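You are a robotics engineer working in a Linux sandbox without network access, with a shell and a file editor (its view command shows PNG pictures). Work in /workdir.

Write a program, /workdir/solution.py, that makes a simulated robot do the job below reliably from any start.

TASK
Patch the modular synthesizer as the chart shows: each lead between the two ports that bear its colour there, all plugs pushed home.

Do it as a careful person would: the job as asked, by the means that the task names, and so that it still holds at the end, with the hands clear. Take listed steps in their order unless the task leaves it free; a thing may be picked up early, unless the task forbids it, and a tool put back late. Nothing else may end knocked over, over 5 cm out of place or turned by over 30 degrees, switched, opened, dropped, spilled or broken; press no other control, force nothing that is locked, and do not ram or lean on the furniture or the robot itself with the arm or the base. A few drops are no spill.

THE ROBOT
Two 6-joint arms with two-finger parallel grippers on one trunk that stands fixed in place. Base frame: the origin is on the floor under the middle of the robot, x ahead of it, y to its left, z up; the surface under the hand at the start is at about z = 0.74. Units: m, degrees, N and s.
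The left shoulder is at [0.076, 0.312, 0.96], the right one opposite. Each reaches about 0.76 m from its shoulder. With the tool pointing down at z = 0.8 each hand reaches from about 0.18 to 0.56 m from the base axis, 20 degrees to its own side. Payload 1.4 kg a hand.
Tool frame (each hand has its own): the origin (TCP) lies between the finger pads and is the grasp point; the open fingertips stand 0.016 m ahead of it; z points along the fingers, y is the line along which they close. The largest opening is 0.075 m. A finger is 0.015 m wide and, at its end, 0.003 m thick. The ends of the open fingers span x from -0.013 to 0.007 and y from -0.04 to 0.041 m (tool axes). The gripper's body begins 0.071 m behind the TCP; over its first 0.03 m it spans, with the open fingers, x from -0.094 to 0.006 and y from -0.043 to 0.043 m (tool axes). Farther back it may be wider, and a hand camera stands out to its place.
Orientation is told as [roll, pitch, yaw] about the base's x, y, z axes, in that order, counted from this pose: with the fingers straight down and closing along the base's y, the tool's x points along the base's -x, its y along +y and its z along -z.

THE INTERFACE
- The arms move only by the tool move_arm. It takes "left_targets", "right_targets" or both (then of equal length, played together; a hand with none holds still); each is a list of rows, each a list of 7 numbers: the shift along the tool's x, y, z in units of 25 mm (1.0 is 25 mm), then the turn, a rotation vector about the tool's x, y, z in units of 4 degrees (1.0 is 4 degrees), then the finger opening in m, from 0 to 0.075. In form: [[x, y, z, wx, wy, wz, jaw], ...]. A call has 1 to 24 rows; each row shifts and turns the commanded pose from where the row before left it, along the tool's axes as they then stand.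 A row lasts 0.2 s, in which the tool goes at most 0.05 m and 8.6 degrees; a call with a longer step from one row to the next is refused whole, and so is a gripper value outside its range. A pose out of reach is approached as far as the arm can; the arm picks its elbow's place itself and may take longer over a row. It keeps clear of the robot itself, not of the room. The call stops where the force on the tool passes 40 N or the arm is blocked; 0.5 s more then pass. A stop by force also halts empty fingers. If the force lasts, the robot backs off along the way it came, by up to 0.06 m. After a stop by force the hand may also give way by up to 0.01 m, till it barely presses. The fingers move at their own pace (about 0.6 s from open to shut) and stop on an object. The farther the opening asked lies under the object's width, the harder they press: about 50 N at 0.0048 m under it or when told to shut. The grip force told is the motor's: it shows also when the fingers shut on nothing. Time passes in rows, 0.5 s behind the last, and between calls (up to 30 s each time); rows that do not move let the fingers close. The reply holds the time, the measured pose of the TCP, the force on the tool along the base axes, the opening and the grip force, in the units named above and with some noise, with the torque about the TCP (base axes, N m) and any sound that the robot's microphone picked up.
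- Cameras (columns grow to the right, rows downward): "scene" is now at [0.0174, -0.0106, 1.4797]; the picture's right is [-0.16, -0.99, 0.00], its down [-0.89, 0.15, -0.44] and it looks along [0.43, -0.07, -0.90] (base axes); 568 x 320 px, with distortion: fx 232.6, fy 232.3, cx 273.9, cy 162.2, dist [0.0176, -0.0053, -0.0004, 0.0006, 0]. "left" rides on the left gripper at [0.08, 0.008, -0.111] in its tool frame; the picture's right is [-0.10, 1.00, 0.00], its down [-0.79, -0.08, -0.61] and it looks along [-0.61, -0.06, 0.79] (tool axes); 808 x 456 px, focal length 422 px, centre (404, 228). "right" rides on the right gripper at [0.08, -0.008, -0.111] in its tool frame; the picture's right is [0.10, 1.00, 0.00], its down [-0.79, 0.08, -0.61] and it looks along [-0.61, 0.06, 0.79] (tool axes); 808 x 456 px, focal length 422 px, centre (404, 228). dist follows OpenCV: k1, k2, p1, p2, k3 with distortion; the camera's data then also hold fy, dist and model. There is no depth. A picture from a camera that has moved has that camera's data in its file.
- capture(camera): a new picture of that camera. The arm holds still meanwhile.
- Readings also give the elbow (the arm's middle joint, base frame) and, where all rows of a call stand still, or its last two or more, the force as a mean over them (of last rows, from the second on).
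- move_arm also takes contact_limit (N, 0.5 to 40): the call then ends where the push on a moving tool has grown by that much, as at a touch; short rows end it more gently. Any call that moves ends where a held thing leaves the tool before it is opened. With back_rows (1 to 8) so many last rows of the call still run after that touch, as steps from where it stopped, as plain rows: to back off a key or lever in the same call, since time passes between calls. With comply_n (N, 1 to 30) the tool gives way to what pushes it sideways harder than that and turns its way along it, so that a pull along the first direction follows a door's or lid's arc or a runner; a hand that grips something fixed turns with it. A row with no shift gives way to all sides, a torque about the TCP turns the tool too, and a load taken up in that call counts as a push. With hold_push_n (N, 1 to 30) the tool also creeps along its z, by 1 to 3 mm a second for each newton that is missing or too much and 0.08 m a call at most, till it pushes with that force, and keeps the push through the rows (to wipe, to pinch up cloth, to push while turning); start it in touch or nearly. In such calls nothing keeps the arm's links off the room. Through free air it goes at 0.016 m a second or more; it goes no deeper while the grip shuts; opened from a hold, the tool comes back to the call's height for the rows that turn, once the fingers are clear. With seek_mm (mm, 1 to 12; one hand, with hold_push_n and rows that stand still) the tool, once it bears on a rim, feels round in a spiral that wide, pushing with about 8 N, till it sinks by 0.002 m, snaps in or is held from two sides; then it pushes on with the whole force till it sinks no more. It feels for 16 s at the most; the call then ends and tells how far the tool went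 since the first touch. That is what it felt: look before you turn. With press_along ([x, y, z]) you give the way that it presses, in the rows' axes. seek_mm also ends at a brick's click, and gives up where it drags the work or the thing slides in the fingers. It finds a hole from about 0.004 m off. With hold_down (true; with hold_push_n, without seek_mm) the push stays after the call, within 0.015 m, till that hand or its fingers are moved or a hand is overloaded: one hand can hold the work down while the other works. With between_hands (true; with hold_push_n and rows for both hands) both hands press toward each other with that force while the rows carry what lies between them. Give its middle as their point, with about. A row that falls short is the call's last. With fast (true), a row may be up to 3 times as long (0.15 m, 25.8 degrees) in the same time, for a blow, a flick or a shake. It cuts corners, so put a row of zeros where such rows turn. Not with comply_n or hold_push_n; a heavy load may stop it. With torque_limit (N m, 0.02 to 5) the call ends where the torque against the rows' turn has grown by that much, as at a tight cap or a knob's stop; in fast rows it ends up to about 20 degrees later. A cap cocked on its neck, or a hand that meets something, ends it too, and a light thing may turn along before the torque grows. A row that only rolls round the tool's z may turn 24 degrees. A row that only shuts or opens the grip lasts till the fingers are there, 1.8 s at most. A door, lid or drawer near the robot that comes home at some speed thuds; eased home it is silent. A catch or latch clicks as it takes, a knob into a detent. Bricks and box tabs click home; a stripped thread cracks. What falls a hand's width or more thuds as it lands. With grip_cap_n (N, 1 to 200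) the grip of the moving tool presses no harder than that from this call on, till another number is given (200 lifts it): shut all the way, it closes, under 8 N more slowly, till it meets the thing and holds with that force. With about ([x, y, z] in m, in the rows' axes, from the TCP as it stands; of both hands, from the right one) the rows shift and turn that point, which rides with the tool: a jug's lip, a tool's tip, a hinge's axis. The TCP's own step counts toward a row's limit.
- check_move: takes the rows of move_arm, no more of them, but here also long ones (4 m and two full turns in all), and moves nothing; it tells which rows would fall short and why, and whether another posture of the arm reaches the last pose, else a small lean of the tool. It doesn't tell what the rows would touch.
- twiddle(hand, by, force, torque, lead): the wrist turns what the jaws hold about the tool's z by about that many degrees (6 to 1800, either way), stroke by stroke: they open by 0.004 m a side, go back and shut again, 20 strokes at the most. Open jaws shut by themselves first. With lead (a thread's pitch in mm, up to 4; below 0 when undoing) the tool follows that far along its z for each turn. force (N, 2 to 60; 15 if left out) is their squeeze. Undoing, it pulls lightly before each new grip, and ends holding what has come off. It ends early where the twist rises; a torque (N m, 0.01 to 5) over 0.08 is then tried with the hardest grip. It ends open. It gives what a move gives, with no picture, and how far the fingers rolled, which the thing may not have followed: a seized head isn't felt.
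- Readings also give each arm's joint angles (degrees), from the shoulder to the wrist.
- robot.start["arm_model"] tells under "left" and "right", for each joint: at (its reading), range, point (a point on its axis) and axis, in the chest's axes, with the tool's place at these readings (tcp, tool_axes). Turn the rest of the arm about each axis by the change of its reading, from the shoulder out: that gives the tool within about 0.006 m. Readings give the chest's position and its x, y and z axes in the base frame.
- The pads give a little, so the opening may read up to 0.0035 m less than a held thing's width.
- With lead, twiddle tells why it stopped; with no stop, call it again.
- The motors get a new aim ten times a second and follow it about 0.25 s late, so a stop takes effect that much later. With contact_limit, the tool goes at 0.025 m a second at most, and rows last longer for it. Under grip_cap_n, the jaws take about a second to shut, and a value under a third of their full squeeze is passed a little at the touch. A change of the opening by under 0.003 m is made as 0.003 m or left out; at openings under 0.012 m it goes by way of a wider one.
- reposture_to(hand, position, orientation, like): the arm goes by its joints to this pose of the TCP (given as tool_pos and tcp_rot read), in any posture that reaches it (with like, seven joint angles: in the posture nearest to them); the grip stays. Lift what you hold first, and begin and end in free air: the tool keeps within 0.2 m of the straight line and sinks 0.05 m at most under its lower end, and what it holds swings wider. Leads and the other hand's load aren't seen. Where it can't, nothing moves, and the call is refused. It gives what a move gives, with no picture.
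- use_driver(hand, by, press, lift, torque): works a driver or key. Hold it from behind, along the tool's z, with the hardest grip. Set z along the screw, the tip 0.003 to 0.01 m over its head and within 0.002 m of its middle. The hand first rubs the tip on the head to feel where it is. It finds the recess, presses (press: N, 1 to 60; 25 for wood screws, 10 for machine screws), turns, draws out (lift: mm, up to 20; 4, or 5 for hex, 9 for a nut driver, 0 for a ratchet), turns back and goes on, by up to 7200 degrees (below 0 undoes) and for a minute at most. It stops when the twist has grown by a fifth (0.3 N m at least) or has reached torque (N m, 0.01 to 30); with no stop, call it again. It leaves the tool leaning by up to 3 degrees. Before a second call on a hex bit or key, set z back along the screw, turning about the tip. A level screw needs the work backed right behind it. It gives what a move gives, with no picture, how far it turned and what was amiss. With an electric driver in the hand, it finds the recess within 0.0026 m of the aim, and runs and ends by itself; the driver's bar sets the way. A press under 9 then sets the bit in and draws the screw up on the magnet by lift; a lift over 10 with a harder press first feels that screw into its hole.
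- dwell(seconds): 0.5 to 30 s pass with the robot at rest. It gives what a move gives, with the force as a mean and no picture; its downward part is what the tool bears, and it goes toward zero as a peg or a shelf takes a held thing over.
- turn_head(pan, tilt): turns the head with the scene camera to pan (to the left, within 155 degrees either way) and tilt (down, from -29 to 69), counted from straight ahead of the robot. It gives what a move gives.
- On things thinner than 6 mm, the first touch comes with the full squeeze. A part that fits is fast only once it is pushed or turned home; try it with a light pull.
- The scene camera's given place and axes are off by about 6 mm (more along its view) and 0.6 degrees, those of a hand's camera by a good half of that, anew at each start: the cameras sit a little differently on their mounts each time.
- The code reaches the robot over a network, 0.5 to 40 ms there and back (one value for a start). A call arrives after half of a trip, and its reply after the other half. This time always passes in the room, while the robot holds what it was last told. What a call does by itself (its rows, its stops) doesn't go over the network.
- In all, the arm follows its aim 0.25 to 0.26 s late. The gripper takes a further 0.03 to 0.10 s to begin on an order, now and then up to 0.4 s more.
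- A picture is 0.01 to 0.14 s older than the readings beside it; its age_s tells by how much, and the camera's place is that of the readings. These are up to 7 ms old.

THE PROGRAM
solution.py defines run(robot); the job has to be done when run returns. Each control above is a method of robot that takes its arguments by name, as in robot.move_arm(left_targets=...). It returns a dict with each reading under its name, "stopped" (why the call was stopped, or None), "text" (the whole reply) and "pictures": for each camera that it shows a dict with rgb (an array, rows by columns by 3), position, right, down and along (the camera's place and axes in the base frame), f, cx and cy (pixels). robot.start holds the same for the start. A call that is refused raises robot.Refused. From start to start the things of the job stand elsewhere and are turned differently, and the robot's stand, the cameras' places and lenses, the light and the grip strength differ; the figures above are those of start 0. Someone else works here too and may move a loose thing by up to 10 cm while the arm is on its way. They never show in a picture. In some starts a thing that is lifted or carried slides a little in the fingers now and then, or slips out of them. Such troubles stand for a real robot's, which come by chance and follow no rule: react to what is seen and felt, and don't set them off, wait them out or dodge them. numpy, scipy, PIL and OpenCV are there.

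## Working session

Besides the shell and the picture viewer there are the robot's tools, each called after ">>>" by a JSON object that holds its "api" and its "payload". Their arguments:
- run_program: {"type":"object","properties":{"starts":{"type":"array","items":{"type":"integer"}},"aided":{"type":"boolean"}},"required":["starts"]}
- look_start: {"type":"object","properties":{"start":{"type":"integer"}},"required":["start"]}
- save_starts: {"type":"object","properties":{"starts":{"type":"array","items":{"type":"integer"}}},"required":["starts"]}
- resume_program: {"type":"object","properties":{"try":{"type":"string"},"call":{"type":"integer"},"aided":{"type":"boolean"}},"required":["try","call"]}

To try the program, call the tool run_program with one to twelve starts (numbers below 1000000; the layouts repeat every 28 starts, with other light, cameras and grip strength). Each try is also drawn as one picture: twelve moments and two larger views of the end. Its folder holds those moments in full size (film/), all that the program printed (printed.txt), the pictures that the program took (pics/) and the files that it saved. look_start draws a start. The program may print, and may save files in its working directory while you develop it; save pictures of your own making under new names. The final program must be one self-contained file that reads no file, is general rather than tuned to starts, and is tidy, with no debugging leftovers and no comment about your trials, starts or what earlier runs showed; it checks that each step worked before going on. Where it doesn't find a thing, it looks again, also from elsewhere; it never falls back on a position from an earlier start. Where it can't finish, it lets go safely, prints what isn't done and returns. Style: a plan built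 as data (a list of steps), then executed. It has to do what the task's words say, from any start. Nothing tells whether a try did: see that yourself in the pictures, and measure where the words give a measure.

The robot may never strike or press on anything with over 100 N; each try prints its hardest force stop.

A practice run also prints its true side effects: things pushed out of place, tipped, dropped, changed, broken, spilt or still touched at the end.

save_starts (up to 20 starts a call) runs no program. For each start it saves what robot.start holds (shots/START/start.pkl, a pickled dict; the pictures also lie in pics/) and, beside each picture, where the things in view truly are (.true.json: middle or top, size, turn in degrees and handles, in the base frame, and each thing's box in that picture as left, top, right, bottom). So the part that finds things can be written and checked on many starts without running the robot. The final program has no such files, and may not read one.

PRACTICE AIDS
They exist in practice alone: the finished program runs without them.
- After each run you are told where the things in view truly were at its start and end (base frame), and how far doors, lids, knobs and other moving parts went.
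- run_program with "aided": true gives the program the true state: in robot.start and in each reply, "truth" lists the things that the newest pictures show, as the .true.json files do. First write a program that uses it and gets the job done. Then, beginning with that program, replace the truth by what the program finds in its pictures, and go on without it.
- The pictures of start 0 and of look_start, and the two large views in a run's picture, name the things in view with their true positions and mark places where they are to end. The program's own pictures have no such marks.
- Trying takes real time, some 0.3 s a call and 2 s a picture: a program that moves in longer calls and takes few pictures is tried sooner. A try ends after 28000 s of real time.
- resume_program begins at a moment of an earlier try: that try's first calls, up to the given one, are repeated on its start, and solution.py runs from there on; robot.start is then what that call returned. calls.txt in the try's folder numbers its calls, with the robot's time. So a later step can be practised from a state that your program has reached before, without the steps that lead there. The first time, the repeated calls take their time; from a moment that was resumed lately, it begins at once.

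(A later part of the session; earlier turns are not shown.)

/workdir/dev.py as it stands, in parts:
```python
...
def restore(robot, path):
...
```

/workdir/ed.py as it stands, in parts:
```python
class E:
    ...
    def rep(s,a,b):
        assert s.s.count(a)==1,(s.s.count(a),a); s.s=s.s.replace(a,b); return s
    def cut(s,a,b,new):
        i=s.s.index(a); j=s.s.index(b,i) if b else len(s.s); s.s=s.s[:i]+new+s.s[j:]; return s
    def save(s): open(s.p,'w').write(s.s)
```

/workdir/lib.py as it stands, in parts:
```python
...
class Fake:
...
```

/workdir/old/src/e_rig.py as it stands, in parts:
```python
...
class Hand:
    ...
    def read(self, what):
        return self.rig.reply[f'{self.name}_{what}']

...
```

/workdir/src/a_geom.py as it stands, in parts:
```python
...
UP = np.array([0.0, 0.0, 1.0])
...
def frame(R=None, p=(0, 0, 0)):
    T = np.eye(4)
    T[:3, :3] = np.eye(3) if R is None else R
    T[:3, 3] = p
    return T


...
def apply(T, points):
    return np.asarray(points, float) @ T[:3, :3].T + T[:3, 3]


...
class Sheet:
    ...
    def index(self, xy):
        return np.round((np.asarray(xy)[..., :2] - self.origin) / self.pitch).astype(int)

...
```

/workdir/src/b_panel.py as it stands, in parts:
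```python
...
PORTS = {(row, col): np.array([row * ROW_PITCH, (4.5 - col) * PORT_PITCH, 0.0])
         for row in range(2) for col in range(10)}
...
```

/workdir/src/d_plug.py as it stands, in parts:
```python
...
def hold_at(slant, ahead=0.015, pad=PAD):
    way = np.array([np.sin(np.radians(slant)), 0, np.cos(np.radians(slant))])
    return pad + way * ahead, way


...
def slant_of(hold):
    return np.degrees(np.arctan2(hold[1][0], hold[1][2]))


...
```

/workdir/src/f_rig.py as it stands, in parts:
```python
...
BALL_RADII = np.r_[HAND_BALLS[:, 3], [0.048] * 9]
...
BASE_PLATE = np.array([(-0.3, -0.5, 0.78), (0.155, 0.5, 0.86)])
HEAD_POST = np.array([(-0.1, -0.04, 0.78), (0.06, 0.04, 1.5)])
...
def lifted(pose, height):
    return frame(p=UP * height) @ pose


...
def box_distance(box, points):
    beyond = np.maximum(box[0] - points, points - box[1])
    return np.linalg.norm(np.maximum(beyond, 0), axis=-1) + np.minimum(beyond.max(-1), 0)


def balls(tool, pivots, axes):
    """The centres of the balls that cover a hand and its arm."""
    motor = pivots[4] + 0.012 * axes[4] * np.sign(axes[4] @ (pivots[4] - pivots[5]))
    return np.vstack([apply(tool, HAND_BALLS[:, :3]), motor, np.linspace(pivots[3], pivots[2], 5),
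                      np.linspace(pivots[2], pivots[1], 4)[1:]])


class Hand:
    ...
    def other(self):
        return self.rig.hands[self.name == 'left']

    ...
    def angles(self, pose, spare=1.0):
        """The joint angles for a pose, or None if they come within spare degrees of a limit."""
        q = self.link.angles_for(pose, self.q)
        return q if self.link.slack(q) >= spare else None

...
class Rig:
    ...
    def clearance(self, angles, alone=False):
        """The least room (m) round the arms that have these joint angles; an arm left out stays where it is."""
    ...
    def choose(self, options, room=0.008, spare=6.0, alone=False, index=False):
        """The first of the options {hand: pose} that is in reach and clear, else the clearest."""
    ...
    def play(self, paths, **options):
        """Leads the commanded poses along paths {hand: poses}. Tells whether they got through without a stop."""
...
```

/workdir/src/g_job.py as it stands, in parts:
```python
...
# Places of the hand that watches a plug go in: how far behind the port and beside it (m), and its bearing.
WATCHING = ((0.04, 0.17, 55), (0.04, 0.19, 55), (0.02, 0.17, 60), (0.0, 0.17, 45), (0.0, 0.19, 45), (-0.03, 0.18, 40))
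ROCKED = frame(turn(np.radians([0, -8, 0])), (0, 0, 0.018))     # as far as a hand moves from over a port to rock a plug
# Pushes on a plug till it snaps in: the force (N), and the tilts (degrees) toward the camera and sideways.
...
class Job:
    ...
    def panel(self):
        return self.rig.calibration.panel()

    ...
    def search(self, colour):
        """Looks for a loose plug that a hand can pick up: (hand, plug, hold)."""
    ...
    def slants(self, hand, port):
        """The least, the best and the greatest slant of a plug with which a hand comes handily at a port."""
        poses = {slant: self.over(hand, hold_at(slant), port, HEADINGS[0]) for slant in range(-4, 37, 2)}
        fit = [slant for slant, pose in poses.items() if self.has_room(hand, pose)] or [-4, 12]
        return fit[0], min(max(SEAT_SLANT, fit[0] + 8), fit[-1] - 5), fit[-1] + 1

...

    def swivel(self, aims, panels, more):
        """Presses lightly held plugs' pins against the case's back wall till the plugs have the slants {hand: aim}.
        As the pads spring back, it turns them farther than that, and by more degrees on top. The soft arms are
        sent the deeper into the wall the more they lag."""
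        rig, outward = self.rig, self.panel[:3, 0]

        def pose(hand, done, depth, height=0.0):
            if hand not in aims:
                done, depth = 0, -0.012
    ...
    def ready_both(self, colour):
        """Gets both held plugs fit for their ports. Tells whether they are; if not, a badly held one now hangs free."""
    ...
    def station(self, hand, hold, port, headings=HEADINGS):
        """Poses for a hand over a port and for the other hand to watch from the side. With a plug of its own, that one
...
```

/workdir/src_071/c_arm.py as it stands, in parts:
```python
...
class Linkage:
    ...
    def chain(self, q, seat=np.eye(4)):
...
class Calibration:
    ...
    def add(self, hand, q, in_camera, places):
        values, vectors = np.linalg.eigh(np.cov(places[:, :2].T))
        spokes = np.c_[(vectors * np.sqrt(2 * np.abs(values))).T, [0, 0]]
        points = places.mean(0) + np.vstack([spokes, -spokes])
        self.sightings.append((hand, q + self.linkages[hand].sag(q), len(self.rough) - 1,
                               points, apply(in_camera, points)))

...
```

```bash
cd /workdir; cat > t64.py <<'E'
exec(open('lib.py').read())
import sys
def info(job, hand, pose):
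    q = hand.angles(pose, -5); link = hand.link
    told = balls(*link.chain(q))
    d = box_distance(BASE_PLATE, told) - BALL_RADII
    d2 = box_distance(HEAD_POST, told) - BALL_RADII
    tool, piv, ax = link.chain(q)
    return f"q {np.round(np.degrees(q))} plate {d.min()*1000:.0f} ball {d.argmin()} post {d2.min()*1000:.0f} elbow {piv[2]} wrist {piv[3]} {piv[4]} clear {job.rig.clearance({hand:q},alone=True)*1000:.0f}"
for run, ck, port in (('071_start799024', 'ck_374_over', 'green'), ('071_start799024', 'ck_386_over', 'green'),('071_start799024', 'ck_395_over', 'green'),('071_start711001', 'ck_572_over', 'white'),('071_start711001', 'ck_586_over', 'white')):
    job = restore(Fake(), f'runs/{run}/{ck}.pkl'); L = job.hands[0]
    print(run, ck, np.round(job.panel[:3,3],3))
    for dz in (0, -0.015, -0.03): print('  ', dz, info(job, L, lifted(L.pose, dz)))
print(np.degrees(L.link.limits).T, L.link.pivots)
E
python3 t64.py; grep -h "meet the robot" runs/046_start31017/log.txt runs/062_start600006/log.txt runs/063_start600027/log.txt runs/071_start744006/log.txt | cut -c1-200; ls runs/071_start799024/film
```

```text
071_start799024 ck_374_over [ 0.333 -0.116  0.788]
   0 q [47. 39. 84. 50. 92. 13.] plate 52 ball 15 post 130 elbow [0.187 0.165 1.166] wrist [ 0.351 -0.009  1.085] [ 0.385 -0.045  1.017] clear 55
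   -0.015 q [47. 40. 85. 47. 92. 13.] plate 52 ball 15 post 130 elbow [0.19  0.162 1.162] wrist [ 0.351 -0.009  1.07 ] [ 0.385 -0.045  1.002] clear 40
   -0.03 q [47. 41. 86. 45. 92. 13.] plate 52 ball 15 post 130 elbow [0.193 0.158 1.158] wrist [ 0.351 -0.009  1.055] [ 0.385 -0.045  0.987] clear 25
071_start799024 ck_386_over [ 0.333 -0.115  0.788]
   0 q [47. 38. 84. 49. 90. -2.] plate 52 ball 15 post 128 elbow [0.184 0.164 1.167] wrist [ 0.346 -0.012  1.086] [ 0.379 -0.048  1.019] clear 56
   -0.015 q [47. 39. 86. 47. 90. -2.] plate 52 ball 15 post 128 elbow [0.187 0.161 1.164] wrist [ 0.346 -0.012  1.071] [ 0.379 -0.048  1.004] clear 41
   -0.03 q [47. 41. 87. 44. 90. -2.] plate 52 ball 15 post 127 elbow [0.19  0.158 1.16 ] wrist [ 0.345 -0.012  1.056] [ 0.379 -0.048  0.989] clear 26
071_start799024 ck_395_over [ 0.333 -0.115  0.788]
   0 q [ 48.  38.  85.  49.  88. -17.] plate 52 ball 15 post 126 elbow [0.182 0.164 1.168] wrist [ 0.342 -0.013  1.086] [ 0.375 -0.049  1.019] clear 56
   -0.015 q [ 48.  39.  86.  46.  88. -17.] plate 52 ball 15 post 126 elbow [0.185 0.161 1.165] wrist [ 0.342 -0.013  1.071] [ 0.375 -0.05   1.003] clear 41
   -0.03 q [ 48.  40.  88.  44.  88. -17.] plate 52 ball 15 post 126 elbow [0.188 0.157 1.161] wrist [ 0.342 -0.013  1.056] [ 0.375 -0.05   0.988] clear 26
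071_start711001 ck_572_over [ 0.329 -0.042  0.788]
   0 q [54. 51. 61. 58. 90. 20.] plate 52 ball 15 post 108 elbow [0.195 0.118 1.125] wrist [ 0.343 -0.083  1.088] [ 0.374 -0.125  1.022] clear 56
   -0.015 q [54. 52. 63. 55. 90. 20.] plate 52 ball 15 post 108 elbow [0.196 0.116 1.122] wrist [ 0.343 -0.083  1.073] [ 0.374 -0.125  1.007] clear 41
   -0.03 q [54. 53. 64. 52. 90. 20.] plate 52 ball 15 post 108 elbow [0.197 0.114 1.118] wrist [ 0.343 -0.083  1.058] [ 0.373 -0.125  0.992] clear 26
071_start711001 ck_586_over [ 0.329 -0.042  0.788]
   0 q [54. 52. 60. 57. 88.  5.] plate 52 ball 15 post 106 elbow [0.194 0.116 1.123] wrist [ 0.341 -0.085  1.087] [ 0.372 -0.128  1.021] clear 55
   -0.015 q [54. 53. 62. 55. 88.  5.] plate 52 ball 15 post 107 elbow [0.196 0.114 1.12 ] wrist [ 0.341 -0.086  1.072] [ 0.372 -0.128  1.006] clear 40
   -0.03 q [54. 54. 64. 52. 88.  5.] plate 52 ball 15 post 107 elbow [0.197 0.112 1.117] wrist [ 0.341 -0.086  1.057] [ 0.372 -0.128  0.991] clear 25
[[-148.  -88.    2.  -88.    2. -118.]
 [ 173.  118.  175.   88.  178.  118.]] [[0.06  0.3   0.919]
 [0.078 0.31  0.96 ]
 [0.1   0.321 1.223]
 [0.321 0.442 1.216]
 [0.356 0.461 1.142]
 [0.321 0.442 1.106]]
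#748 move_arm t=929.5 {'hold_push_n': 24, 'about': [0.001733887192724804, 0.0, 0.026937286823955228]} L 8 [0.3853, -0.1125, 0.8102] F[-7.0, 5.3, 18.8] w0.0098/52.8  ["left hand out of reach, approache
#749 move_arm t=930.3 {'hold_push_n': 30, 'about': [0.001733887192724804, 0.0, 0.026937286823955228]} L 8 [0.3854, -0.1122, 0.8099] F[-5.9, 4.1, 23.9] w0.0095/53.4  ["left hand out of reach, approache
#750 move_arm t=931.0 {'hold_push_n': 30, 'about': [0.001733887192724804, 0.0, 0.026937286823955228]} L 8 [0.3854, -0.1122, 0.81] F[-5.9, 4.1, 22.4] w0.0095/53.3  ["left hand out of reach, approached 
#751 move_arm t=931.8 {'hold_push_n': 30, 'about': [0.001733887192724804, 0.0, 0.026937286823955228]} L 8 [0.3853, -0.1121, 0.8097] F[-5.0, 2.3, 23.8] w0.0095/53.4  ["left hand out of reach, approache
#752 move_arm t=932.5 {'hold_push_n': 30, 'about': [0.001733887192724804, 0.0, 0.026937286823955228]} L 8 [0.3853, -0.1121, 0.8097] F[-4.0, 2.0, 23.7] w0.0095/53.6  ["left hand out of reach, approache
#753 move_arm t=933.3 {'hold_push_n': 30, 'about': [0.001733887192724804, 0.0, 0.026937286823955228]} L 8 [0.3853, -0.1121, 0.8097] F[-4.4, 1.9, 24.7] w0.0095/53.2  ["left hand out of reach, approache
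#754 move_arm t=934.0 {'hold_push_n': 30, 'about': [0.001733887192724804, 0.0, 0.026937286823955228]} L 8 [0.3853, -0.1121, 0.8097] F[-4.4, 2.3, 24.8] w0.0095/52.5  ["left hand out of reach, approache
#755 move_arm t=934.7 {'hold_push_n': 24, 'about': [0.001733887192724804, 0.0, 0.026937286823955228]} L 8 [0.3853, -0.1121, 0.8097] F[-4.9, 3.2, 24.1] w0.0095/52.8  ["left hand out of reach, approache
#394 move_arm t=504.4 {'hold_push_n': 24, 'about': [-0.0008871620840019438, 2.8423946654566845e-05, 0.028489847987896486]} L 8 [0.3627, -0.0489, 0.8184] F[-2.9, 4.1, 8.6] w0.0099/52.7  ["left hand out
#395 move_arm t=505.1 {'hold_push_n': 30, 'about': [-0.0008871620840019438, 2.8423946654566845e-05, 0.028489847987896486]} L 8 [0.362, -0.0493, 0.8174] F[-0.5, 1.5, 10.5] w0.0099/53.5  ["left hand out
#396 move_arm t=505.9 {'hold_push_n': 30, 'about': [-0.0008871620840019438, 2.8423946654566845e-05, 0.028489847987896486]} L 8 [0.3625, -0.0488, 0.817] F[-0.8, 0.3, 12.1] w0.0099/53.0  ["left hand out
#397 move_arm t=506.6 {'hold_push_n': 30, 'about': [-0.0008871620840019438, 2.8423946654566845e-05, 0.028489847987896486]} L 8 [0.3625, -0.0488, 0.817] F[-1.1, 0.9, 11.6] w0.0099/53.2  ["left hand out
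#291 move_arm t=368.9 {'hold_push_n': 24, 'about': [-0.005871895696610493, 5.5420329174274963e-05, 0.024430023993241866]} R 8 [0.2648, 0.0407, 0.8176] F[-0.3, -1.3, 11.3] w0.0097/58.8  ["right hand ou
#292 move_arm t=369.6 {'hold_push_n': 30, 'about': [-0.005871895696610493, 5.5420329174274963e-05, 0.024430023993241866]} R 8 [0.265, 0.0402, 0.8129] F[-0.7, -1.2, 13.0] w0.0097/59.2  ["right hand out
#614 move_arm t=797.4 {'hold_push_n': 24, 'seek_mm': 6} L 4 [0.3531, -0.0872, 0.8204] F[-2.6, 3.9, 3.9] w0.01/52.0  ["left hand out of reach, approached as far as the arm can: row 4 (row 4: the arm wo
#615 move_arm t=798.2 {'hold_push_n': 24, 'about': [-0.001633194130602447, -0.0002941330526002202, 0.025242178654322635]} L 8 [0.3531, -0.0872, 0.8204] F[-3.5, 2.6, 4.1] w0.01/52.1  ["left hand out of
#616 move_arm t=798.9 {'hold_push_n': 30, 'about': [-0.001633194130602447, -0.0002941330526002202, 0.025242178654322635]} L 8 [0.3531, -0.0872, 0.8204] F[-2.7, 2.4, 4.1] w0.01/52.2  ["left hand out of
#617 move_arm t=799.7 {'hold_push_n': 30, 'about': [-0.001633194130602447, -0.0002941330526002202, 0.025242178654322635]} L 8 [0.3531, -0.0872, 0.8204] F[-3.2, 2.9, 4.2] w0.01/51.8  ["left hand out of
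#618 move_arm t=800.4 {'hold_push_n': 30, 'about': [-0.001633194130602447, -0.0002941330526002202, 0.025242178654322635]} L 8 [0.3531, -0.0873, 0.8204] F[-2.6, 3.0, 4.5] w0.01/51.7  ["left hand out of
#629 move_arm t=816.3 {'hold_push_n': 24, 'seek_mm': 6} L 4 [0.3522, -0.0861, 0.8141] F[-0.5, 0.9, 2.4] w0.01/52.1 stopped in row 4 (left hand): it sank and bears again, or is held from two sides; the
00_0s.png
01_36s.png
02_69s.png
03_108s.png
04_155s.png
05_218s.png
06_335s.png
07_460s.png
08_614s.png
09_718s.png
10_849s.png
11_970s.png
```

```bash
cd /workdir; cat > t64.py <<'E'
exec(open('lib.py').read())
import sys, re
def info(job, hand, pose):
    q = hand.angles(pose, -5); link = hand.link; o = hand.other
    a = balls(*link.chain(q)); b = balls(*o.link.chain(o.q))
    D = np.linalg.norm(a[:, None] - b[None], axis=2) - BALL_RADII[:, None] - BALL_RADII
    idx = np.dstack(np.unravel_index(np.argsort(D.ravel())[:3], D.shape))[0]
    return ' '.join(f"{tuple(int(x) for x in i)}:{D[tuple(i)]*1000:.0f}" for i in idx) + f" clear {job.rig.clearance({hand:q})*1000:.0f}"
for run in sorted(glob.glob('runs/07*') + glob.glob('runs/06[23]*')):
    txt = open(run + '/log.txt').read()
    parts = re.split(r'CHECKPOINT over (\d+)', txt)
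    for n, body in list(zip(parts[1::2], parts[2::2]))[:18]:
        body = body.split('CHECKPOINT')[0]
        bad = re.findall(r"(?:L|R) \d+ \[([^\]]*)\].*meet the (\w+)", body)
        m = re.search(r'hold (left|right)', body)
        job = restore(Fake(), f'{run}/ck_{n}_over.pkl'); h = job.hands[m.group(1) == 'right']
        q = h.angles(lifted(h.pose, -0.03), -5)
        c = job.rig.clearance({h: q})
        if bad or c < -0.002:
            print(run[5:], n, h.name, round(slant_of(h.held)), 'BAD' if bad else 'ok ', bad[:1], 'z', round(h.told[2,3],3), '|', info(job, h, lifted(h.pose, -0.015)), '|', info(job, h, lifted(h.pose, -0.03)))
E
python3 t64.py 2>&1 | cut -c1-230 | head -70
```

```text
062_start600006 385 left 15 BAD [('0.3627, -0.0489, 0.8184', 'robot')] z 0.84 | (7, 2):10 (7, 3):31 (2, 2):46 clear -2 | (7, 2):7 (7, 3):34 (4, 2):46 clear -5
062_start600006 399 left 15 ok  [] z 0.843 | (7, 2):12 (7, 3):33 (2, 2):44 clear -0 | (7, 2):10 (7, 3):36 (4, 2):47 clear -2
063_start600027 282 right 7 BAD [('0.2648, 0.0407, 0.8176', 'robot')] z 0.839 | (7, 2):4 (7, 3):24 (7, 7):31 clear -9 | (7, 2):1 (7, 3):27 (7, 7):38 clear -12
071_start711001 572 left 8 BAD [('0.3323, -0.0955, 0.8208', 'robot')] z 0.844 | (7, 2):9 (7, 3):28 (2, 2):40 clear -3 | (7, 2):6 (7, 3):30 (4, 2):46 clear -6
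071_start711001 586 left 8 BAD [('0.3332, -0.094, 0.8232', 'robot')] z 0.843 | (7, 2):6 (7, 3):25 (2, 2):37 clear -6 | (7, 2):3 (7, 3):28 (4, 2):42 clear -9
071_start711001 604 left 9 BAD [('0.3353, -0.0931, 0.8215', 'robot')] z 0.842 | (7, 2):6 (7, 3):28 (2, 2):33 clear -6 | (7, 2):3 (7, 3):30 (4, 2):38 clear -9
071_start711001 629 left 8 BAD [('0.3339, -0.0957, 0.8209', 'robot')] z 0.842 | (7, 2):8 (7, 3):28 (2, 2):41 clear -4 | (7, 2):5 (7, 3):30 (4, 2):45 clear -7
071_start711001 644 left 8 BAD [('0.3334, -0.0937, 0.821', 'robot')] z 0.844 | (7, 2):6 (7, 3):25 (2, 2):37 clear -6 | (7, 2):3 (7, 3):27 (4, 2):42 clear -9
071_start711001 663 left 9 BAD [('0.3353, -0.0932, 0.8213', 'robot')] z 0.842 | (7, 2):6 (7, 3):27 (2, 2):32 clear -6 | (7, 2):3 (7, 3):29 (2, 2):38 clear -9
071_start744006 605 left 9 BAD [('0.3531, -0.0872, 0.8204', 'robot')] z 0.836 | (7, 2):12 (7, 3):33 (2, 2):48 clear -0 | (7, 2):9 (7, 3):36 (4, 2):47 clear -3
071_start744006 620 left 8 BAD [('0.3522, -0.0861, 0.8141', 'robot')] z 0.841 | (7, 2):5 (7, 3):25 (2, 2):40 clear -7 | (7, 2):2 (7, 3):28 (4, 2):39 clear -10
071_start799024 374 left 6 BAD [('0.3384, -0.005, 0.8259', 'robot')] z 0.841 | (7, 2):3 (7, 3):24 (7, 7):31 clear -9 | (7, 2):-0 (7, 3):27 (4, 2):35 clear -12
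071_start799024 386 left 7 BAD [('0.3383, -0.0041, 0.8289', 'robot')] z 0.842 | (7, 2):1 (7, 3):21 (7, 7):30 clear -11 | (7, 2):-3 (7, 3):24 (4, 2):33 clear -15
071_start799024 395 left 7 BAD [('0.3416, -0.0022, 0.8236', 'robot')] z 0.842 | (7, 2):-0 (7, 3):22 (7, 7):25 clear -12 | (7, 2):-3 (7, 3):25 (4, 2):28 clear -15
071_start799024 418 left 6 BAD [('0.3374, -0.0046, 0.8204', 'robot')] z 0.843 | (7, 2):3 (7, 3):25 (7, 7):33 clear -9 | (7, 2):0 (7, 3):28 (4, 2):36 clear -12
071_start799024 432 left 8 BAD [('0.3382, -0.0049, 0.8351', 'other')] z 0.841 | (7, 2):5 (7, 3):26 (7, 7):36 clear -7 | (7, 2):2 (7, 3):29 (4, 2):38 clear -10
071_start799024 444 left 6 BAD [('0.3419, -0.0024, 0.8259', 'robot')] z 0.842 | (7, 2):-6 (7, 3):18 (7, 7):23 clear -18 | (7, 2):-9 (7, 3):22 (4, 2):22 clear -21
071_start799024 463 left 6 BAD [('0.3379, -0.0055, 0.827', 'robot')] z 0.843 | (7, 2):4 (7, 3):27 (7, 7):34 clear -8 | (7, 2):2 (7, 3):30 (4, 2):37 clear -10
071_start799024 472 left 6 BAD [('0.3389, -0.0044, 0.832', 'robot')] z 0.842 | (7, 2):-0 (7, 3):22 (7, 7):31 clear -12 | (7, 2):-3 (7, 3):25 (4, 2):32 clear -15
071_start799024 483 left 6 BAD [('0.3424, -0.0024, 0.8245', 'robot')] z 0.841 | (7, 2):-2 (7, 3):23 (7, 7):27 clear -14 | (7, 2):-5 (4, 2):26 (7, 3):26 clear -17
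071_start810027 225 right 9 ok  [] z 0.842 | (7, 2):8 (7, 3):24 (7, 7):26 clear -5 | (7, 2):3 (7, 3):25 (7, 7):32 clear -9
071_start810027 590 left 5 ok  [] z 0.841 | (7, 2):10 (7, 7):33 (7, 3):33 clear -4 | (7, 2):8 (7, 3):36 (7, 7):41 clear -6
```

```bash
cd /workdir; cat > t65.py <<'E'
import glob, re, sys, numpy as np
for pre in sys.argv[1:]:
    rows = []; slips = 0; walls = 0
    for run in sorted(glob.glob(f'runs/{pre}*')):
        txt = open(run + '/log.txt').read()
        parts = txt.split('CHECKPOINT wall')
        for before, after in zip(parts, parts[1:]):
            walls += 1
            pat = r'hold (left|right) (True|False) \[[^\]]*\] (\S+) \[\s*(\S+)\s+(\S+?)\s*\]'
            a = re.findall(pat, before)[-2:]
            seg = after.split('CHECKPOINT')[0]
            if 'slipped' in seg: slips += 1; print('  slip', run, [(x[0], x[2:]) for x in a], re.findall(r'stage.*', seg)); continue
            b = re.findall(pat, seg)[:2]
            for x, y in zip(a, b):
                if float(x[2]) > 40: rows.append((x[0] == 'left', *map(float, x[2:]), *map(float, y[2:])))
    r = np.array(rows)
    print(pre, 'walls', walls, 'slips', slips)
    for left in (1, 0):
        s = r[r[:, 0] == left]
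        print('  left' if left else '  right', len(s), 'slant after', np.percentile(s[:, 4], [0, 5, 25, 50, 75, 95, 100]).round(0), 'behind', np.percentile(s[:, 5], [0, 5, 50, 95, 100]).round(1), 'edge', np.percentile(s[:, 6], [0, 5, 50, 95, 100]).round(1))
E
python3 t65.py 059 062 063 071; diff src_063/g_job.py src/g_job.py | head -150; diff src_063/d_plug.py src/d_plug.py
```

```text
  slip runs/059_start599985 [('left', ('61.3', '16.5', '-0.7')), ('right', ('56.2', '15.2', '0.7'))] []
059 walls 72 slips 1
  left 70 slant after [12. 15. 18. 20. 23. 26. 33.] behind [11.4 12.6 14.9 17.2 19.3] edge [-3.3 -0.9  2.   4.8  6. ]
  right 68 slant after [ 9. 15. 17. 20. 22. 25. 27.] behind [11.7 12.8 14.6 17.  17.9] edge [-1.1 -0.2  2.2  3.5  5. ]
062 walls 70 slips 0
  left 70 slant after [ 8. 14. 18. 21. 23. 28. 29.] behind [10.6 11.3 13.3 15.8 17. ] edge [-3.2 -2.6  1.2  2.9  3.4]
  right 70 slant after [11. 15. 18. 20. 22. 26. 31.] behind [11.  12.1 14.2 16.3 17.2] edge [-1.9 -1.   1.9  3.1  3.4]
  slip runs/063_start600039 [('left', ('59.3', '13.5', '-4.1')), ('right', ('56.1', '13.4', '0.8'))] []
063 walls 83 slips 1
  left 70 slant after [14. 15. 18. 20. 23. 27. 32.] behind [11.2 11.7 14.  15.4 16.4] edge [-5.5 -1.6  0.8  3.3  3.7]
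  right 69 slant after [ 7. 16. 19. 20. 22. 25. 31.] behind [ 9.4 11.4 13.9 16.  17.3] edge [-2.1 -1.7  1.7  3.3  4. ]
  slip runs/071_start711001 [('left', ('59.2', '16.2', '4.2')), ('right', ('38.4', '13.2', '-9.3'))] ['stage 0.15 [-2.3  0.8] [8. 8.] [16. 16.]', 'stage 0.35 [1.4 2. ] [4.7 7.8] [16. 16.]', 'stage 0.55 [2.9 2.7] [5.1 8.8] [16. 16.]', 'stage 0.7 [3.6 2.6] [ 6.9 10.5] [16. 16.]', 'stage 0.85 [3.1 3.6] [ 9.5 12.1] [16. 16.]']
  slip runs/071_start810027 [('left', ('56.5', '13.8', '0.7')), ('right', ('61.4', '15.9', '-2.3'))] ['stage 0.15 [0.2 1.7] [8. 8.] [16. 11.]', 'stage 0.35 [3.3 4.6] [7.2 8.7] [16. 11.]', 'stage 0.55 [4.2 6.4] [ 9.5 12.4] [16. 11.]', 'stage 0.7 [2.3 7.3] [12.7 16.4] [16. 11.]', 'stage 0.85 [-0.2  6.8] [14.  20.4] [16. 11.]', 'stage 1 [ -0.7 -13.4] [12.8 24.4] [16. 11.]']
  slip runs/071_start810027 [('left', ('60.8', '17.2', '-5.')), ('right', ('56.3', '14.7', '0.5'))] ['stage 0.15 [1.4 1.1] [8. 8.] [11. 16.]', 'stage 0.35 [4.2 2.1] [8.4 8.1] [11. 16.]', 'stage 0.55 [5.6 3.1] [11.6  9.1] [11. 16.]', 'stage 0.7 [6.4 2.2] [15.6 11.3] [11. 16.]', 'stage 0.85 [7.6 1.6] [19.6 12.4] [11. 16.]']
071 walls 70 slips 3
  left 66 slant after [ 5.  9. 14. 18. 20. 21. 24.] behind [11.9 12.8 14.6 15.6 16.4] edge [-2.5 -0.9  2.1  3.8  5.4]
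  right 65 slant after [10. 13. 17. 19. 20. 22. 24.] behind [11.7 12.9 14.6 16.6 17.7] edge [-1.5 -0.8  2.6  3.7  5.2]
168c168,169
<         hand.go(*(lifted(grasp, height) for height in (0.03, 0.10, 0.18) if hand.angles(lifted(grasp, height)) is not None))
---
>         rising = [lifted(grasp, height) for height in (0.03, 0.10, 0.18)]
>         hand.go(*(pose for pose in rising if hand.angles(pose) is not None))
200,201c201,204
<             raised = [frame(high[:3, :3], (*(here + (high[:3, 3] - here) * share)[:2], max(here[2], 1.13))) for share in (0.2, 0.5, 0.8)]
<             holder.go(*[pose for pose in raised if holder.angles(pose, 6.0) is not None][:1], high, step=0.025, ease=True)
---
>             raised = [frame(high[:3, :3], (*(here + (high[:3, 3] - here) * share)[:2], max(here[2], 1.13)))
>                       for share in (0.2, 0.5, 0.8)]
>             by_way_of = [pose for pose in raised if holder.angles(pose, 6.0) is not None][:1]
>             holder.go(*by_way_of, high, step=0.025, ease=True)
228c231
<         """Comes up to a plug that hangs about a place, and gives it. One that is not there is sought from farther back."""
---
>         """Comes up to a plug that hangs about a place, and gives it. Failing that, it looks from farther back."""
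262c265,266
<                 if firmly_held(hand.held, TURNABLE, -0.002):
---
>                 turned = swivelled(hand.held, SEAT_SLANT)
>                 if firmly_held(hand.held, TURNABLE, -0.002) and firmly_held(turned, TURNABLE, -0.0005):
269c273
<         """Lets go of a badly held plug so that it hangs from the other hand. The cord stays slack, as it keeps a kink."""
---
>         """Lets go of a badly held plug so that it hangs from the other hand. The cord stays slack, lest it kink."""
272c276,277
<         axes = tool_axes(0, -TAKE_SLANT, 60 * side) @ turn(UP * np.radians(100 * side if slant_of(hand.held) < -20 else 0))
---
>         roll = np.radians(100 * side if slant_of(hand.held) < -20 else 0)
>         axes = tool_axes(0, -TAKE_SLANT, 60 * side) @ turn(UP * roll)
289c294
<     def measure(self, colour, hands, spread, tag):
---
>     def measure(self, colour, hands, spread):
291c296
<         (m, degrees). Gives the views, the panel as each hand has to take it, and the hands whose plugs were not seen."""
---
>         (m, degrees). Gives the views, the panel as each hand has to take it, and the hands whose plugs are unseen."""
305c310
<             for view in views.values(): KEEP(self.rig, view, f'{tag}_{colour}_{hand.name}', carried(tools[hand], hand.held))
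---
>             for view in views.values(): KEEP(self.rig, view, f'{"seat" if len(hands) == 1 else "after"}_{colour}_{hand.name}', carried(tools[hand], hand.held))
326c331,332
<         As the pads spring back, it turns them farther than that, and by more degrees on top."""
---
>         As the pads spring back, it turns them farther than that, and by more degrees on top. The soft arms are
>         sent the deeper into the wall the more they lag."""
332c338
<             aim = 1.5 * aims.get(hand, SEAT_SLANT) - 16 - more
---
>             aim = 1.5 * aims.get(hand, SEAT_SLANT) - 20 - more
338,343c344,352
<         rig.move({hand: [pose(hand, done, depth) for done, depth in ((0, 0.004), (0.15, 0.008), (0.85, 0.008))]
<                   for hand in aims}, step=0.003, contact_limit=25)
<         for _ in range(6):
<             short = {hand: (hand.pose - pose(hand, 1, 0))[:3, 3] @ outward for hand in aims}
<             LOG('   short', np.round(np.array(list(short.values())) * 1000, 1), np.round(list(aims.values())), [np.round((hand.pose - pose(hand, 1, 0))[2, 3] * 1000, 1) for hand in aims])
<             if max(short.values()) < 0.001:
---
>         rig.move({hand: [pose(hand, 0, 0.004)] for hand in aims}, step=0.003, contact_limit=25)
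>         depths = dict.fromkeys(aims, 0.008)
>         for done in (0.15, 0.35, 0.55, 0.7, 0.85, 1, 1, 1):
>             rig.move({hand: [pose(hand, done, depth)] for hand, depth in depths.items()}, step=0.003, contact_limit=25)
>             lags = {hand: (hand.pose - pose(hand, done, 0))[:3, 3] @ outward for hand in depths}
>             LOG('   stage', done, np.round(np.array(list(lags.values())) * 1000, 1), np.round(np.array(list(depths.values())) * 1000, 1), np.round(list(aims.values())))
>             depths = {hand: np.clip(depths[hand] + np.clip(lag - 0.001, -0.004, 0.004), 0.004, 0.026)
>                       for hand, lag in lags.items() if done < 1 or lag > 0.002}
>             if not depths:
345,346d353
<             rig.play({hand: [frame(p=(0.4 * UP - outward) * np.clip(by, 0.0015, 0.004) * (by >= 0.001)) @ hand.commanded]
<                       for hand, by in short.items()})
361c368
<             _, panels, unseen = self.measure(colour, self.hands, (0.003, 0.003, 9), 'before' if attempt == 0 else 'after')
---
>             _, panels, unseen = self.measure(colour, self.hands, (0.003, 0.003, 9))
392c399,401
<         options = [{hand: over, hand.other: frame(tool_axes(0, -18, bearing * side), spot + (ahead, -apart * side, 0.09))}
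---
>         watches = [(behind, frame(tool_axes(0, -18, bearing * side), spot + (behind, -beside * side, 0.09)))
>                    for behind, beside, bearing in WATCHING]
>         options = [{hand: over, hand.other: watch}
394,395c403,405
<                    for ahead, apart, bearing in WATCHING if ahead <= 0.02 or (heading < 60 and hand.other.held is not None)]
<         return options[self.rig.choose(({**o, hand: o[hand] @ ROCKED} for o in options), room=0.002, spare=2.0, index=True)]
---
>                    for behind, watch in watches if behind <= 0.02 or (heading < 60 and hand.other.held is not None)]
>         rocked = ({**option, hand: option[hand] @ ROCKED} for option in options)
>         return options[self.rig.choose(rocked, room=0.002, spare=2.0, index=True)]
404c414
<             views, panels, unseen = self.measure(colour, [hand], (0.002, 0.0012, 4), 'seat')
---
>             views, panels, unseen = self.measure(colour, [hand], (0.002, 0.0012, 4))
590c600,601
<         self.rig.move({h: [h.in_reach(lifted(h.pose, np.clip(0.92 - h.pose[2, 3], 0, 0.12)))] for h in self.hands}, step=0.02)
---
>         self.rig.move({hand: [hand.in_reach(lifted(hand.pose, np.clip(0.92 - hand.pose[2, 3], 0, 0.12)))]
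>                        for hand in self.hands}, step=0.02)
634c645
<     """Carries out an action. Gives the trouble that ended it, or None."""
---
>     """Carries out an action. Gives the trouble that ended it, or None. A picture that defeats the maths is one."""
637,638c648,649
<     except Trouble as trouble:
<         LOG('TROUBLE', trouble)
---
>     except (Trouble, ValueError, LookupError, cv2.error) as trouble:
>         LOG('TROUBLE', trouble, type(trouble).__name__)
658a670
>     give_up_lead = Step('put the lead down', job.put_down, (), 3, True)
660c672
<         if not execute(job, step) and (step.vital or not execute(job, Step('put the lead down', job.put_down, (), 3, True))):
---
>         if not execute(job, step) and (step.vital or not execute(job, give_up_lead)):
42c42,43
<         hue = hues(rgb) - view.cast * np.clip((255 - rgb.min(2, keepdims=True)) / 45, 0, 1)     # none on burnt-out white
---
>         unburnt = np.clip((255 - rgb.min(2, keepdims=True)) / 45, 0, 1)     # burnt-out white has no cast
>         hue = hues(rgb) - view.cast * unburnt
65c66,67
<         usual = 1.2 * cv2.GaussianBlur(size, (0, 0), 3) + 0.025 * (cv2.GaussianBlur(view.gray, (0, 0), 4) + 30) + size / 2
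---
>         grain = 0.025 * (cv2.GaussianBlur(view.gray, (0, 0), 4) + 30)
>         usual = 1.2 * cv2.GaussianBlur(size, (0, 0), 3) + grain + size / 2
95c97,98
<         rows += [(s * along + side * PIN_RADIUS * across, -side * along, 0.9, 0) for s in (0.0055, 0.0075, 0.0095, 0.0115)]
---
>         rows += [(s * along + side * PIN_RADIUS * across, -side * along, 0.9, 0)
>                  for s in (0.0055, 0.0075, 0.0095, 0.0115)]
187c190,191
<         view.maps[colour] = likeness(view, colour) * np.float32(np.clip(4 * pale.astype(float) / (cv2.medianBlur(pale, 121) + 5.0) - 4.3, 0, 1))
---
>         paler_than_ground = np.clip(4.0 * pale / (cv2.medianBlur(pale, 121) + 5.0) - 4.3, 0, 1)
>         view.maps[colour] = likeness(view, colour) * np.float32(paler_than_ground)
210c214,215
<             found.append(climb(merit, plug, sight_axes(view, plug) * [[0.0006], [0.0012], [0.002]], np.diag([0.05, 0.05, 0.02])))
---
>             slides = sight_axes(view, plug) * [[0.0006], [0.0012], [0.002]]
>             found.append(climb(merit, plug, slides, np.diag([0.05, 0.05, 0.02])))
292c297
< GRIP_BEHIND = 0.0165                            # how far behind its nose a plug is best held
---
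> GRIP_BEHIND = 0.017                             # how far behind its nose a plug is taken in the air
319c324
<             and abs(ahead - GRIP_BEHIND) < 0.0065 + leeway and abs(outside + 0.002) < 0.0085 + leeway)
---
>             and abs(ahead - 0.0165) < 0.0065 + leeway and abs(outside + 0.002) < 0.0085 + leeway)
329c334,335
<     """The hold that the views show, within spreads (m along the plug, m across it, degrees) of an expected one: (score, hold)."""
---
>     """The hold that the views show: (score, hold). It is sought within spreads (m along the plug, m across it,
>     degrees) of an expected one."""
```

```bash
cd /workdir; sed -n 325,356p src_063/g_job.py; awk '/CHECKPOINT trouble 659/{p=1} p' runs/071_start799024/log.txt | cut -c1-250 | head -60
```

```text
        """Presses lightly held plugs' pins against the case's back wall till the plugs have the slants {hand: aim}.
        As the pads spring back, it turns them farther than that, and by more degrees on top."""
        rig, outward = self.rig, self.panel[:3, 0]

        def pose(hand, done, depth, height=0.0):
            if hand not in aims:
                done, depth = 0, -0.012
            aim = 1.5 * aims.get(hand, SEAT_SLANT) - 16 - more
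            return lifted(self.wall_pose(hand, aim, done, depth, panels[hand]), height)

        rig.move({h: [pose(h, 0, -0.012, 0.12), pose(h, 0, -0.008, 0.03), pose(h, 0, -0.008)] for h in self.hands})
        CHECKPOINT(self, 'wall')
        rig.squeeze(aims, 3)
        rig.move({hand: [pose(hand, done, depth) for done, depth in ((0, 0.004), (0.15, 0.008), (0.85, 0.008))]
                  for hand in aims}, step=0.003, contact_limit=25)
        for _ in range(6):
            short = {hand: (hand.pose - pose(hand, 1, 0))[:3, 3] @ outward for hand in aims}
            LOG('   short', np.round(np.array(list(short.values())) * 1000, 1), np.round(list(aims.values())), [np.round((hand.pose - pose(hand, 1, 0))[2, 3] * 1000, 1) for hand in aims])
            if max(short.values()) < 0.001:
                break
            rig.play({hand: [frame(p=(0.4 * UP - outward) * np.clip(by, 0.0015, 0.004) * (by >= 0.001)) @ hand.commanded]
                      for hand, by in short.items()})
        rig.squeeze(aims, 200)
        for hand, aim in aims.items():
            hand.held = swivelled(hand.held, aim)
        facing = self.facing()
        rig.move({h: [pose(h, 0, -0.015), pose(h, 0, -0.015, 0.13), facing[h]] for h in self.hands})

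    def ready_both(self, colour):
        """Gets both held plugs fit for their ports. Tells whether they are; if not, a badly held one now hangs free."""
        upper = max(self.hands, key=lambda hand: hand.pose[2, 3])
        if upper.pose[2, 3] > 1.12:
CHECKPOINT trouble 659
#660 move_arm t=925.3 {'grip_cap_n': 200} L 1 [0.3384, -0.0056, 0.8379] F[0.3, 0.5, 0.3] w0.0096/59.9  
#661 move_arm t=926.0 {'grip_cap_n': 200} R 1 [0.3886, -0.1685, 0.8814] F[0.0, 0.6, 0.0] w0.0096/59.8  
#662 move_arm t=927.6  L 5 [0.3406, -0.0036, 0.9173] F[0.4, 0.2, -0.8] w0.0096/60.0 R 5 [0.3893, -0.1685, 0.9203] F[-0.1, 0.8, -0.4] w0.0096/59.8  
   arrived [[4.2, 0.2], [2.8, 0.1]]
======= put the lead down
#663 move_arm t=932.2  L 20 [0.3665, 0.1585, 1.2194] F[0.5, 0.1, 0.1] w0.0096/60.3 R 20 [0.3131, 0.1686, 1.0183] F[1.5, -0.3, -0.4] w0.0096/60.5  
   arrived [[4.4, 1.3], [1.7, 0.5]]
#664 move_arm t=933.1  R 1 [0.313, 0.1691, 1.0187] F[0.5, 2.0, -0.1] w0.0396/0.0  
#665 move_arm t=934.3  R 3 [0.2736, 0.099, 1.0174] F[1.8, 4.3, 1.5] w0.0396/0.1  
   arrived [[1.7, 0.2]]
#666 dwell t=940.8 {'seconds': 6}  
   travel 0.055 [1]
#667 move_arm t=944.8  R 17 [0.2883, -0.4046, 0.9985] F[-1.8, 0.9, -2.2] w0.0396/0.0  
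   arrived [[3.3, 0.3]]
   travel -inf None
TROUBLE there is no clear way Trouble
CHECKPOINT trouble 667
#668 move_arm t=950.0 {'grip_cap_n': 200} L 1 [0.3672, 0.1586, 1.2199] F[1.0, 0.1, 1.0] w0.0096/60.3  
#669 move_arm t=950.8 {'grip_cap_n': 200} R 1 [0.2887, -0.4046, 0.9993] F[-0.8, 0.2, -1.7] w0.0396/0.0  
#670 move_arm t=951.6  L 1 [0.3672, 0.1584, 1.2214] F[0.9, 0.8, 1.8] w0.0096/60.7 R 1 [0.2888, -0.4046, 0.9993] F[-0.7, 0.3, -0.7] w0.0396/0.1  
   arrived [[1.6, 0.2], [0.2, 0.0]]
   travel 0.129 [1]
#671 move_arm t=952.3  R 1 [0.2864, -0.4041, 0.9999] F[-0.4, 0.5, -2.5] w0.0396/0.1  
   arrived [[1.2, 0.3]]
   travel -inf None
TROUBLE there is no clear way Trouble
CHECKPOINT trouble 671
#672 move_arm t=957.2 {'grip_cap_n': 200} L 1 [0.3672, 0.1584, 1.2211] F[0.1, 0.4, -0.2] w0.0096/60.2  
#673 move_arm t=958.0 {'grip_cap_n': 200} R 1 [0.2866, -0.4041, 1.0002] F[0.7, -0.2, -0.6] w0.0396/0.0  
#674 move_arm t=958.8  L 1 [0.3672, 0.1584, 1.2211] F[-0.3, 0.6, 0.7] w0.0096/60.0 R 1 [0.2866, -0.4041, 1.0002] F[0.9, 1.1, 0.3] w0.0396/0.1  
   arrived [[0.1, 0.0], [0.2, 0.0]]
   travel 0.129 [1]
#675 move_arm t=959.5  R 1 [0.2859, -0.4037, 1.0014] F[-1.4, -0.2, -1.7] w0.0396/0.1  
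   arrived [[0.7, 0.2]]
   travel -inf None
TROUBLE there is no clear way Trouble
CHECKPOINT trouble 675
#676 move_arm t=964.7 {'grip_cap_n': 200} L 1 [0.3673, 0.1584, 1.2209] F[1.1, 0.3, 1.5] w0.0096/59.8  
#677 move_arm t=965.5 {'grip_cap_n': 200} R 1 [0.2859, -0.4036, 1.0017] F[1.1, -0.9, 0.7] w0.0396/0.0  
#678 move_arm t=966.2  L 1 [0.3672, 0.1586, 1.2208] F[-0.1, 0.3, 0.5] w0.0096/59.7 R 1 [0.2859, -0.4036, 1.0017] F[0.3, -0.9, 0.6] w0.0396/0.1  
   arrived [[0.2, 0.0], [0.2, 0.0]]
======= take the hands clear
#679 move_arm t=967.2  L 1 [0.368, 0.1593, 1.2205] F[1.8, -0.6, 2.4] w0.0298/0.1  ['heard: thud, thud']
   travel 0.129 [1, 1]
#680 move_arm t=970.2  L 12 [0.2813, 0.4087, 0.9972] F[1.6, 0.2, 1.2] w0.0298/0.1 R 12 [0.2849, -0.4034, 1.0008] F[0.5, 0.1, 0.1] w0.0396/0.1  
   arrived [[3.7, 0.7], [1.6, 0.2]]
CHECKPOINT done 680
```

```bash
cd /workdir; sed -n 283,420p src/d_plug.py
```

```text
        start, local = apply(inverse(tool), eye), apply(inverse(tool), points)
        x, y, z = np.float32(local[:, None] + np.linspace(0, 0.9, 40)[:, None] ** 2 * (start - local)[:, None]).T
        back, out = 0.017 - z, np.abs(y) - opening / 2
        finger = (back > 0) & (back < 0.09) & (x < 0.008) & (x > -0.008 - 0.55 * back) & (out > -0.001)
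        body = (back > 0.08) & (back < 0.2) & (x < 0.012) & (x > -0.095) & (out < 0.045)
        hidden[near] |= (finger & (out < 0.005 + 0.33 * back) | body).any(0)
    view.free = view.frame_mask() * cv2.resize(np.float32(~hidden), tuple(view.size))


# ---------------------------------------------------------------- plugs in the fingers
# A hold is a plug in the tool frame. Its slant is the angle from the fingers' direction toward the hand's camera.

PAD = np.array([-0.004, 0.0, 0.012])            # the middle of the pads' contact with a plug picked off a surface
DEEP_PAD = np.array([-0.0034, 0.0, 0.0098])     # the same for a plug taken in the air
GRIP_BEHIND = 0.017                             # how far behind its nose a plug is taken in the air
PICK_SLANT, TAKE_SLANT, SEAT_SLANT = 57.0, 63.0, 16.0
TURNABLE = (-5.0, 74.0)                         # slants from which a plug can be turned at the case's wall


def hold_at(slant, ahead=0.015, pad=PAD):
    way = np.array([np.sin(np.radians(slant)), 0, np.cos(np.radians(slant))])
    return pad + way * ahead, way


def caught_at(slant):
    return hold_at(slant, GRIP_BEHIND, DEEP_PAD)


def slant_of(hold):
    return np.degrees(np.arctan2(hold[1][0], hold[1][2]))


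def grip_of(hold):
    """How far the nose stands ahead of the pads' middle, and how far the plug's axis passes outside of it."""
    offset = hold[0] - PAD
    return offset @ hold[1], offset @ (-hold[1][2], 0, hold[1][0])


def firmly_held(hold, slants, leeway=0.0):
    ahead, outside = grip_of(hold)
    return (slants[0] <= slant_of(hold) <= slants[1]
            and abs(ahead - 0.0165) < 0.0065 + leeway and abs(outside + 0.002) < 0.0085 + leeway)


def swivelled(hold, slant):
    """The hold after the plug has turned between the pads to this slant."""
    ahead = grip_of(hold)[0]
    return hold_at(slant, ahead, hold[0] - hold[1] * ahead)


def fit_hold(views, colour, tool, hold, spread):
    """The hold that the views show: (score, hold). It is sought within spreads (m along the plug, m across it,
    degrees) of an expected one."""
    axes = np.array([hold[1], (0, 1, 0), np.cross(hold[1], (0, 1, 0))])
    slides, swings = np.array([spread[0], 0.0007, spread[1]]), np.array([1, 0.015, np.radians(spread[2])])

    def merit(holds):
        doubts = np.c_[(middle(holds) - middle(hold) * (1, 0, 1)) @ axes.T / slides,
                       (holds[1] - hold[1] * (1, 0, 1)) @ axes.T / swings]
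        return plug_scores(views, colour, carried(tool, holds)) - 0.03 * np.linalg.norm(doubts, axis=1)

    guesses = scatter(hold, axes * (slides * (1.3, 0.4, 1.3))[:, None], axes * (swings * (0, 0, 1.3))[:, None], 6000)
    return best_of(climb(merit, start, np.diag([0.0007, 0.0004, 0.0007]), np.diag([0.04, 0.01, 0.04]))
                   for start in front_runners(merit(guesses), guesses, 5, 0.003))


def track_hold(own, other, colour, tool, hold, spread):
    """The hold as the views of the hand itself and of the other hand show it, or None if the plug is not seen. A
    change beyond the spread counts only where both views bear it out."""
    def fit(views, widths):
        found = fit_hold(views, colour, tool, hold, widths)[1]
        scores = [plug_score(view, colour, carried(tool, found)) for view in (own, other)]
        LOG('     fit', len(views), widths, np.round(scores, 2))
        return found, scores

    near, scores = fit([own, other], spread)
    if min(scores) < 0.48:
        far, far_scores = fit([own, other], (0.007, 0.004, 22))
        if min(far_scores) > max(0.38, min(scores) + 0.05) and far_scores[0] > scores[0] - 0.03:
            return far
    if scores[1] < 0.3:
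        near, scores = fit([own], spread)
    least = 0.25 if colour == 'white' else 0.36     # a white plug in shade hardly stands out
    return near if scores[0] > least or scores[1] > 0.42 or min(scores) > 0.33 else None


def gripping(plug, hold, heading):
    """The tool pose that has the plug in this hold, with the fingers pointing as nearly along heading as can be."""
    def axes(way, toward):
        side = unit(np.cross(way, toward))
        return np.c_[way, side, np.cross(way, side)]

    R = axes(plug[1], heading) @ axes(hold[1], (-hold[1][2], 0, hold[1][0])).T
    return frame(R, plug[0] - R @ hold[0])


def catching(plug, heading, short=0.0):
    """The tool pose that takes a hanging plug, or stands short of it. The hand stays upright, so that the cord passes
    between the fingers; the pads right a plug that leans."""
    nose = plug[0] - GRIP_BEHIND * (plug[1] + UP) - short * heading
    return gripping((nose, -UP), caught_at(TAKE_SLANT), heading)


def picking(plug, hold):
    """The tool pose that picks up a lying plug in this hold."""
    return gripping((plug[0], unit(plug[1] * (1, 1, 0))), hold, -UP * np.sign(hold[1][0]))
```

```bash
cd /workdir; cat > e1.py <<'E'
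from ed import E
old = open('src_063/g_job.py').read()
sw = old[old.index("    def swivel(self"):old.index("    def ready_both(")]
sw = sw.replace("""            rig.play({hand: [frame(p=(0.4 * UP - outward) * np.clip(by, 0.0015, 0.004) * (by >= 0.001)) @ hand.commanded]
                      for hand, by in short.items()})
""", """            steps = {hand: np.clip(by, 0.0015, 0.004) for hand, by in short.items() if by >= 0.001}
            rig.play({hand: [frame(p=(0.4 * UP - outward) * by) @ hand.commanded] for hand, by in steps.items()})
""")
e = E('src/g_job.py')
e.cut("    def swivel(self", "    def ready_both(", sw)
e.rep("""WATCHING = ((0.04, 0.17, 55), (0.04, 0.19, 55), (0.02, 0.17, 60), (0.0, 0.17, 45), (0.0, 0.19, 45), (-0.03, 0.18, 40))
""", """WATCHING = ((0.04, 0.17, 55), (0.04, 0.19, 55), (0.02, 0.17, 60), (0.0, 0.17, 45), (0.0, 0.19, 45), (-0.03, 0.18, 40),
            (0.02, 0.21, 55), (-0.02, 0.21, 45))
""")
e.rep("""        rocked = ({**option, hand: option[hand] @ ROCKED} for option in options)
        return options[self.rig.choose(rocked, room=0.002, spare=2.0, index=True)]""",
"""        pushing = ({**option, hand: lifted(option[hand], -0.03)} for option in options)
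        return options[self.rig.choose(pushing, room=0.004, spare=2.0, index=True)]""")
e.save()
E
cat ed.py; python3 e1.py; cat > t66.py <<'E'
exec(open('lib.py').read())
LOG = lambda *a: None
import re, collections, time
seen = set(); cnt = collections.Counter()
for run in sorted(glob.glob('runs/07*') + glob.glob('runs/06[23]*') + glob.glob('runs/059*')):
    lay = int(run.split('start')[1]) % 28
    if lay in seen: continue
    seen.add(lay)
    ck = sorted(glob.glob(run + '/ck_*_turned.pkl'))[0]
    job = restore(Fake(), ck); rig = job.rig; out = []
    for colour, ports in job.leads.items():
        for h, port in zip(job.hands, ports):
            lo, best, hi = job.slants(h, port)
            held = h.other.held
            if h.side < 0: h.other.held = None
            for sl in (max(lo, 4), min(max(lo, 18), hi - 1), min(hi - 1, 31)):
                try:
                    st = job.station(h, hold_at(sl), port)
                    cs = [rig.clearance({h: h.angles(p, -3), h.other: h.other.angles(st[h.other], -3)}) for p in (st[h], lifted(st[h], -0.03), st[h] @ ROCKED)]
                    d = st[h.other][:3, 3] - apply(job.panel, PORTS[port])
                    cnt[(h.name, 'lo' if sl == max(lo, 4) else 'mid' if sl < 20 else 'hi', round(d[0], 2), round(abs(d[1]), 2), round(np.degrees(np.arctan2(-st[h][1, 0], -st[h][0, 0]))))] += 1
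                    if min(cs) < 0.002: out.append((port, sl, np.round(np.array(cs) * 1000).tolist()))
                except Trouble: out.append((port, sl, 'none'))
            h.other.held = held
    print(lay, np.round(job.panel[:2, 3], 2), out, flush=True)
for k in sorted(cnt): print(k, cnt[k])
E
time python3 t66.py
```

```text
class E:
    def __init__(s,p): s.p='/workdir/'+p; s.s=open(s.p).read()
    def rep(s,a,b):
        assert s.s.count(a)==1,(s.s.count(a),a); s.s=s.s.replace(a,b); return s
    def cut(s,a,b,new):
        i=s.s.index(a); j=s.s.index(b,i) if b else len(s.s); s.s=s.s[:i]+new+s.s[j:]; return s
    def save(s): open(s.p,'w').write(s.s)
0 [0.32 0.01] []
1 [ 0.37 -0.05] []
2 [ 0.37 -0.05] []
3 [ 0.37 -0.05] []
4 [ 0.35 -0.05] []
5 [ 0.32 -0.07] []
6 [ 0.34 -0.06] []
7 [ 0.35 -0.05] []
8 [ 0.36 -0.06] []
9 [ 0.36 -0.05] []
10 [ 0.35 -0.05] []
11 [ 0.33 -0.04] []
12 [ 0.36 -0.04] []
13 [ 0.32 -0.05] []
14 [ 0.36 -0.06] []
18 [ 0.36 -0.04] []
19 [ 0.33 -0.05] []
22 [ 0.32 -0.05] [((1, 9), 4, [-6.0, 5.0, 8.0])]
23 [ 0.36 -0.04] []
24 [ 0.36 -0.04] []
15 [ 0.28 -0.01] []
16 [ 0.33 -0.11] []
17 [ 0.29 -0.  ] []
20 [ 0.31 -0.04] []
21 [ 0.36 -0.12] []
25 [ 0.33 -0.04] []
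26 [ 0.37 -0.05] []
27 [ 0.37 -0.05] []
('left', 'hi', np.float64(0.04), np.float64(0.17), -35) 187
('left', 'lo', np.float64(-0.03), np.float64(0.18), -35) 1
('left', 'lo', np.float64(0.0), np.float64(0.19), -35) 38
('left', 'lo', np.float64(0.04), np.float64(0.17), -35) 3
('left', 'lo', np.float64(0.04), np.float64(0.19), -35) 154
('left', 'mid', np.float64(0.04), np.float64(0.17), -35) 198
('left', 'mid', np.float64(0.04), np.float64(0.19), -35) 7
('right', 'hi', np.float64(0.02), np.float64(0.17), 35) 193
('right', 'lo', np.float64(0.0), np.float64(0.17), 35) 55
('right', 'lo', np.float64(0.0), np.float64(0.19), 35) 84
('right', 'lo', np.float64(0.02), np.float64(0.17), 35) 55
('right', 'lo', np.float64(0.02), np.float64(0.21), 35) 2
('right', 'mid', np.float64(0.0), np.float64(0.17), 35) 2
('right', 'mid', np.float64(0.02), np.float64(0.17), 35) 197
real	4m9.999s
user	4m8.484s
sys	0m1.519s
```

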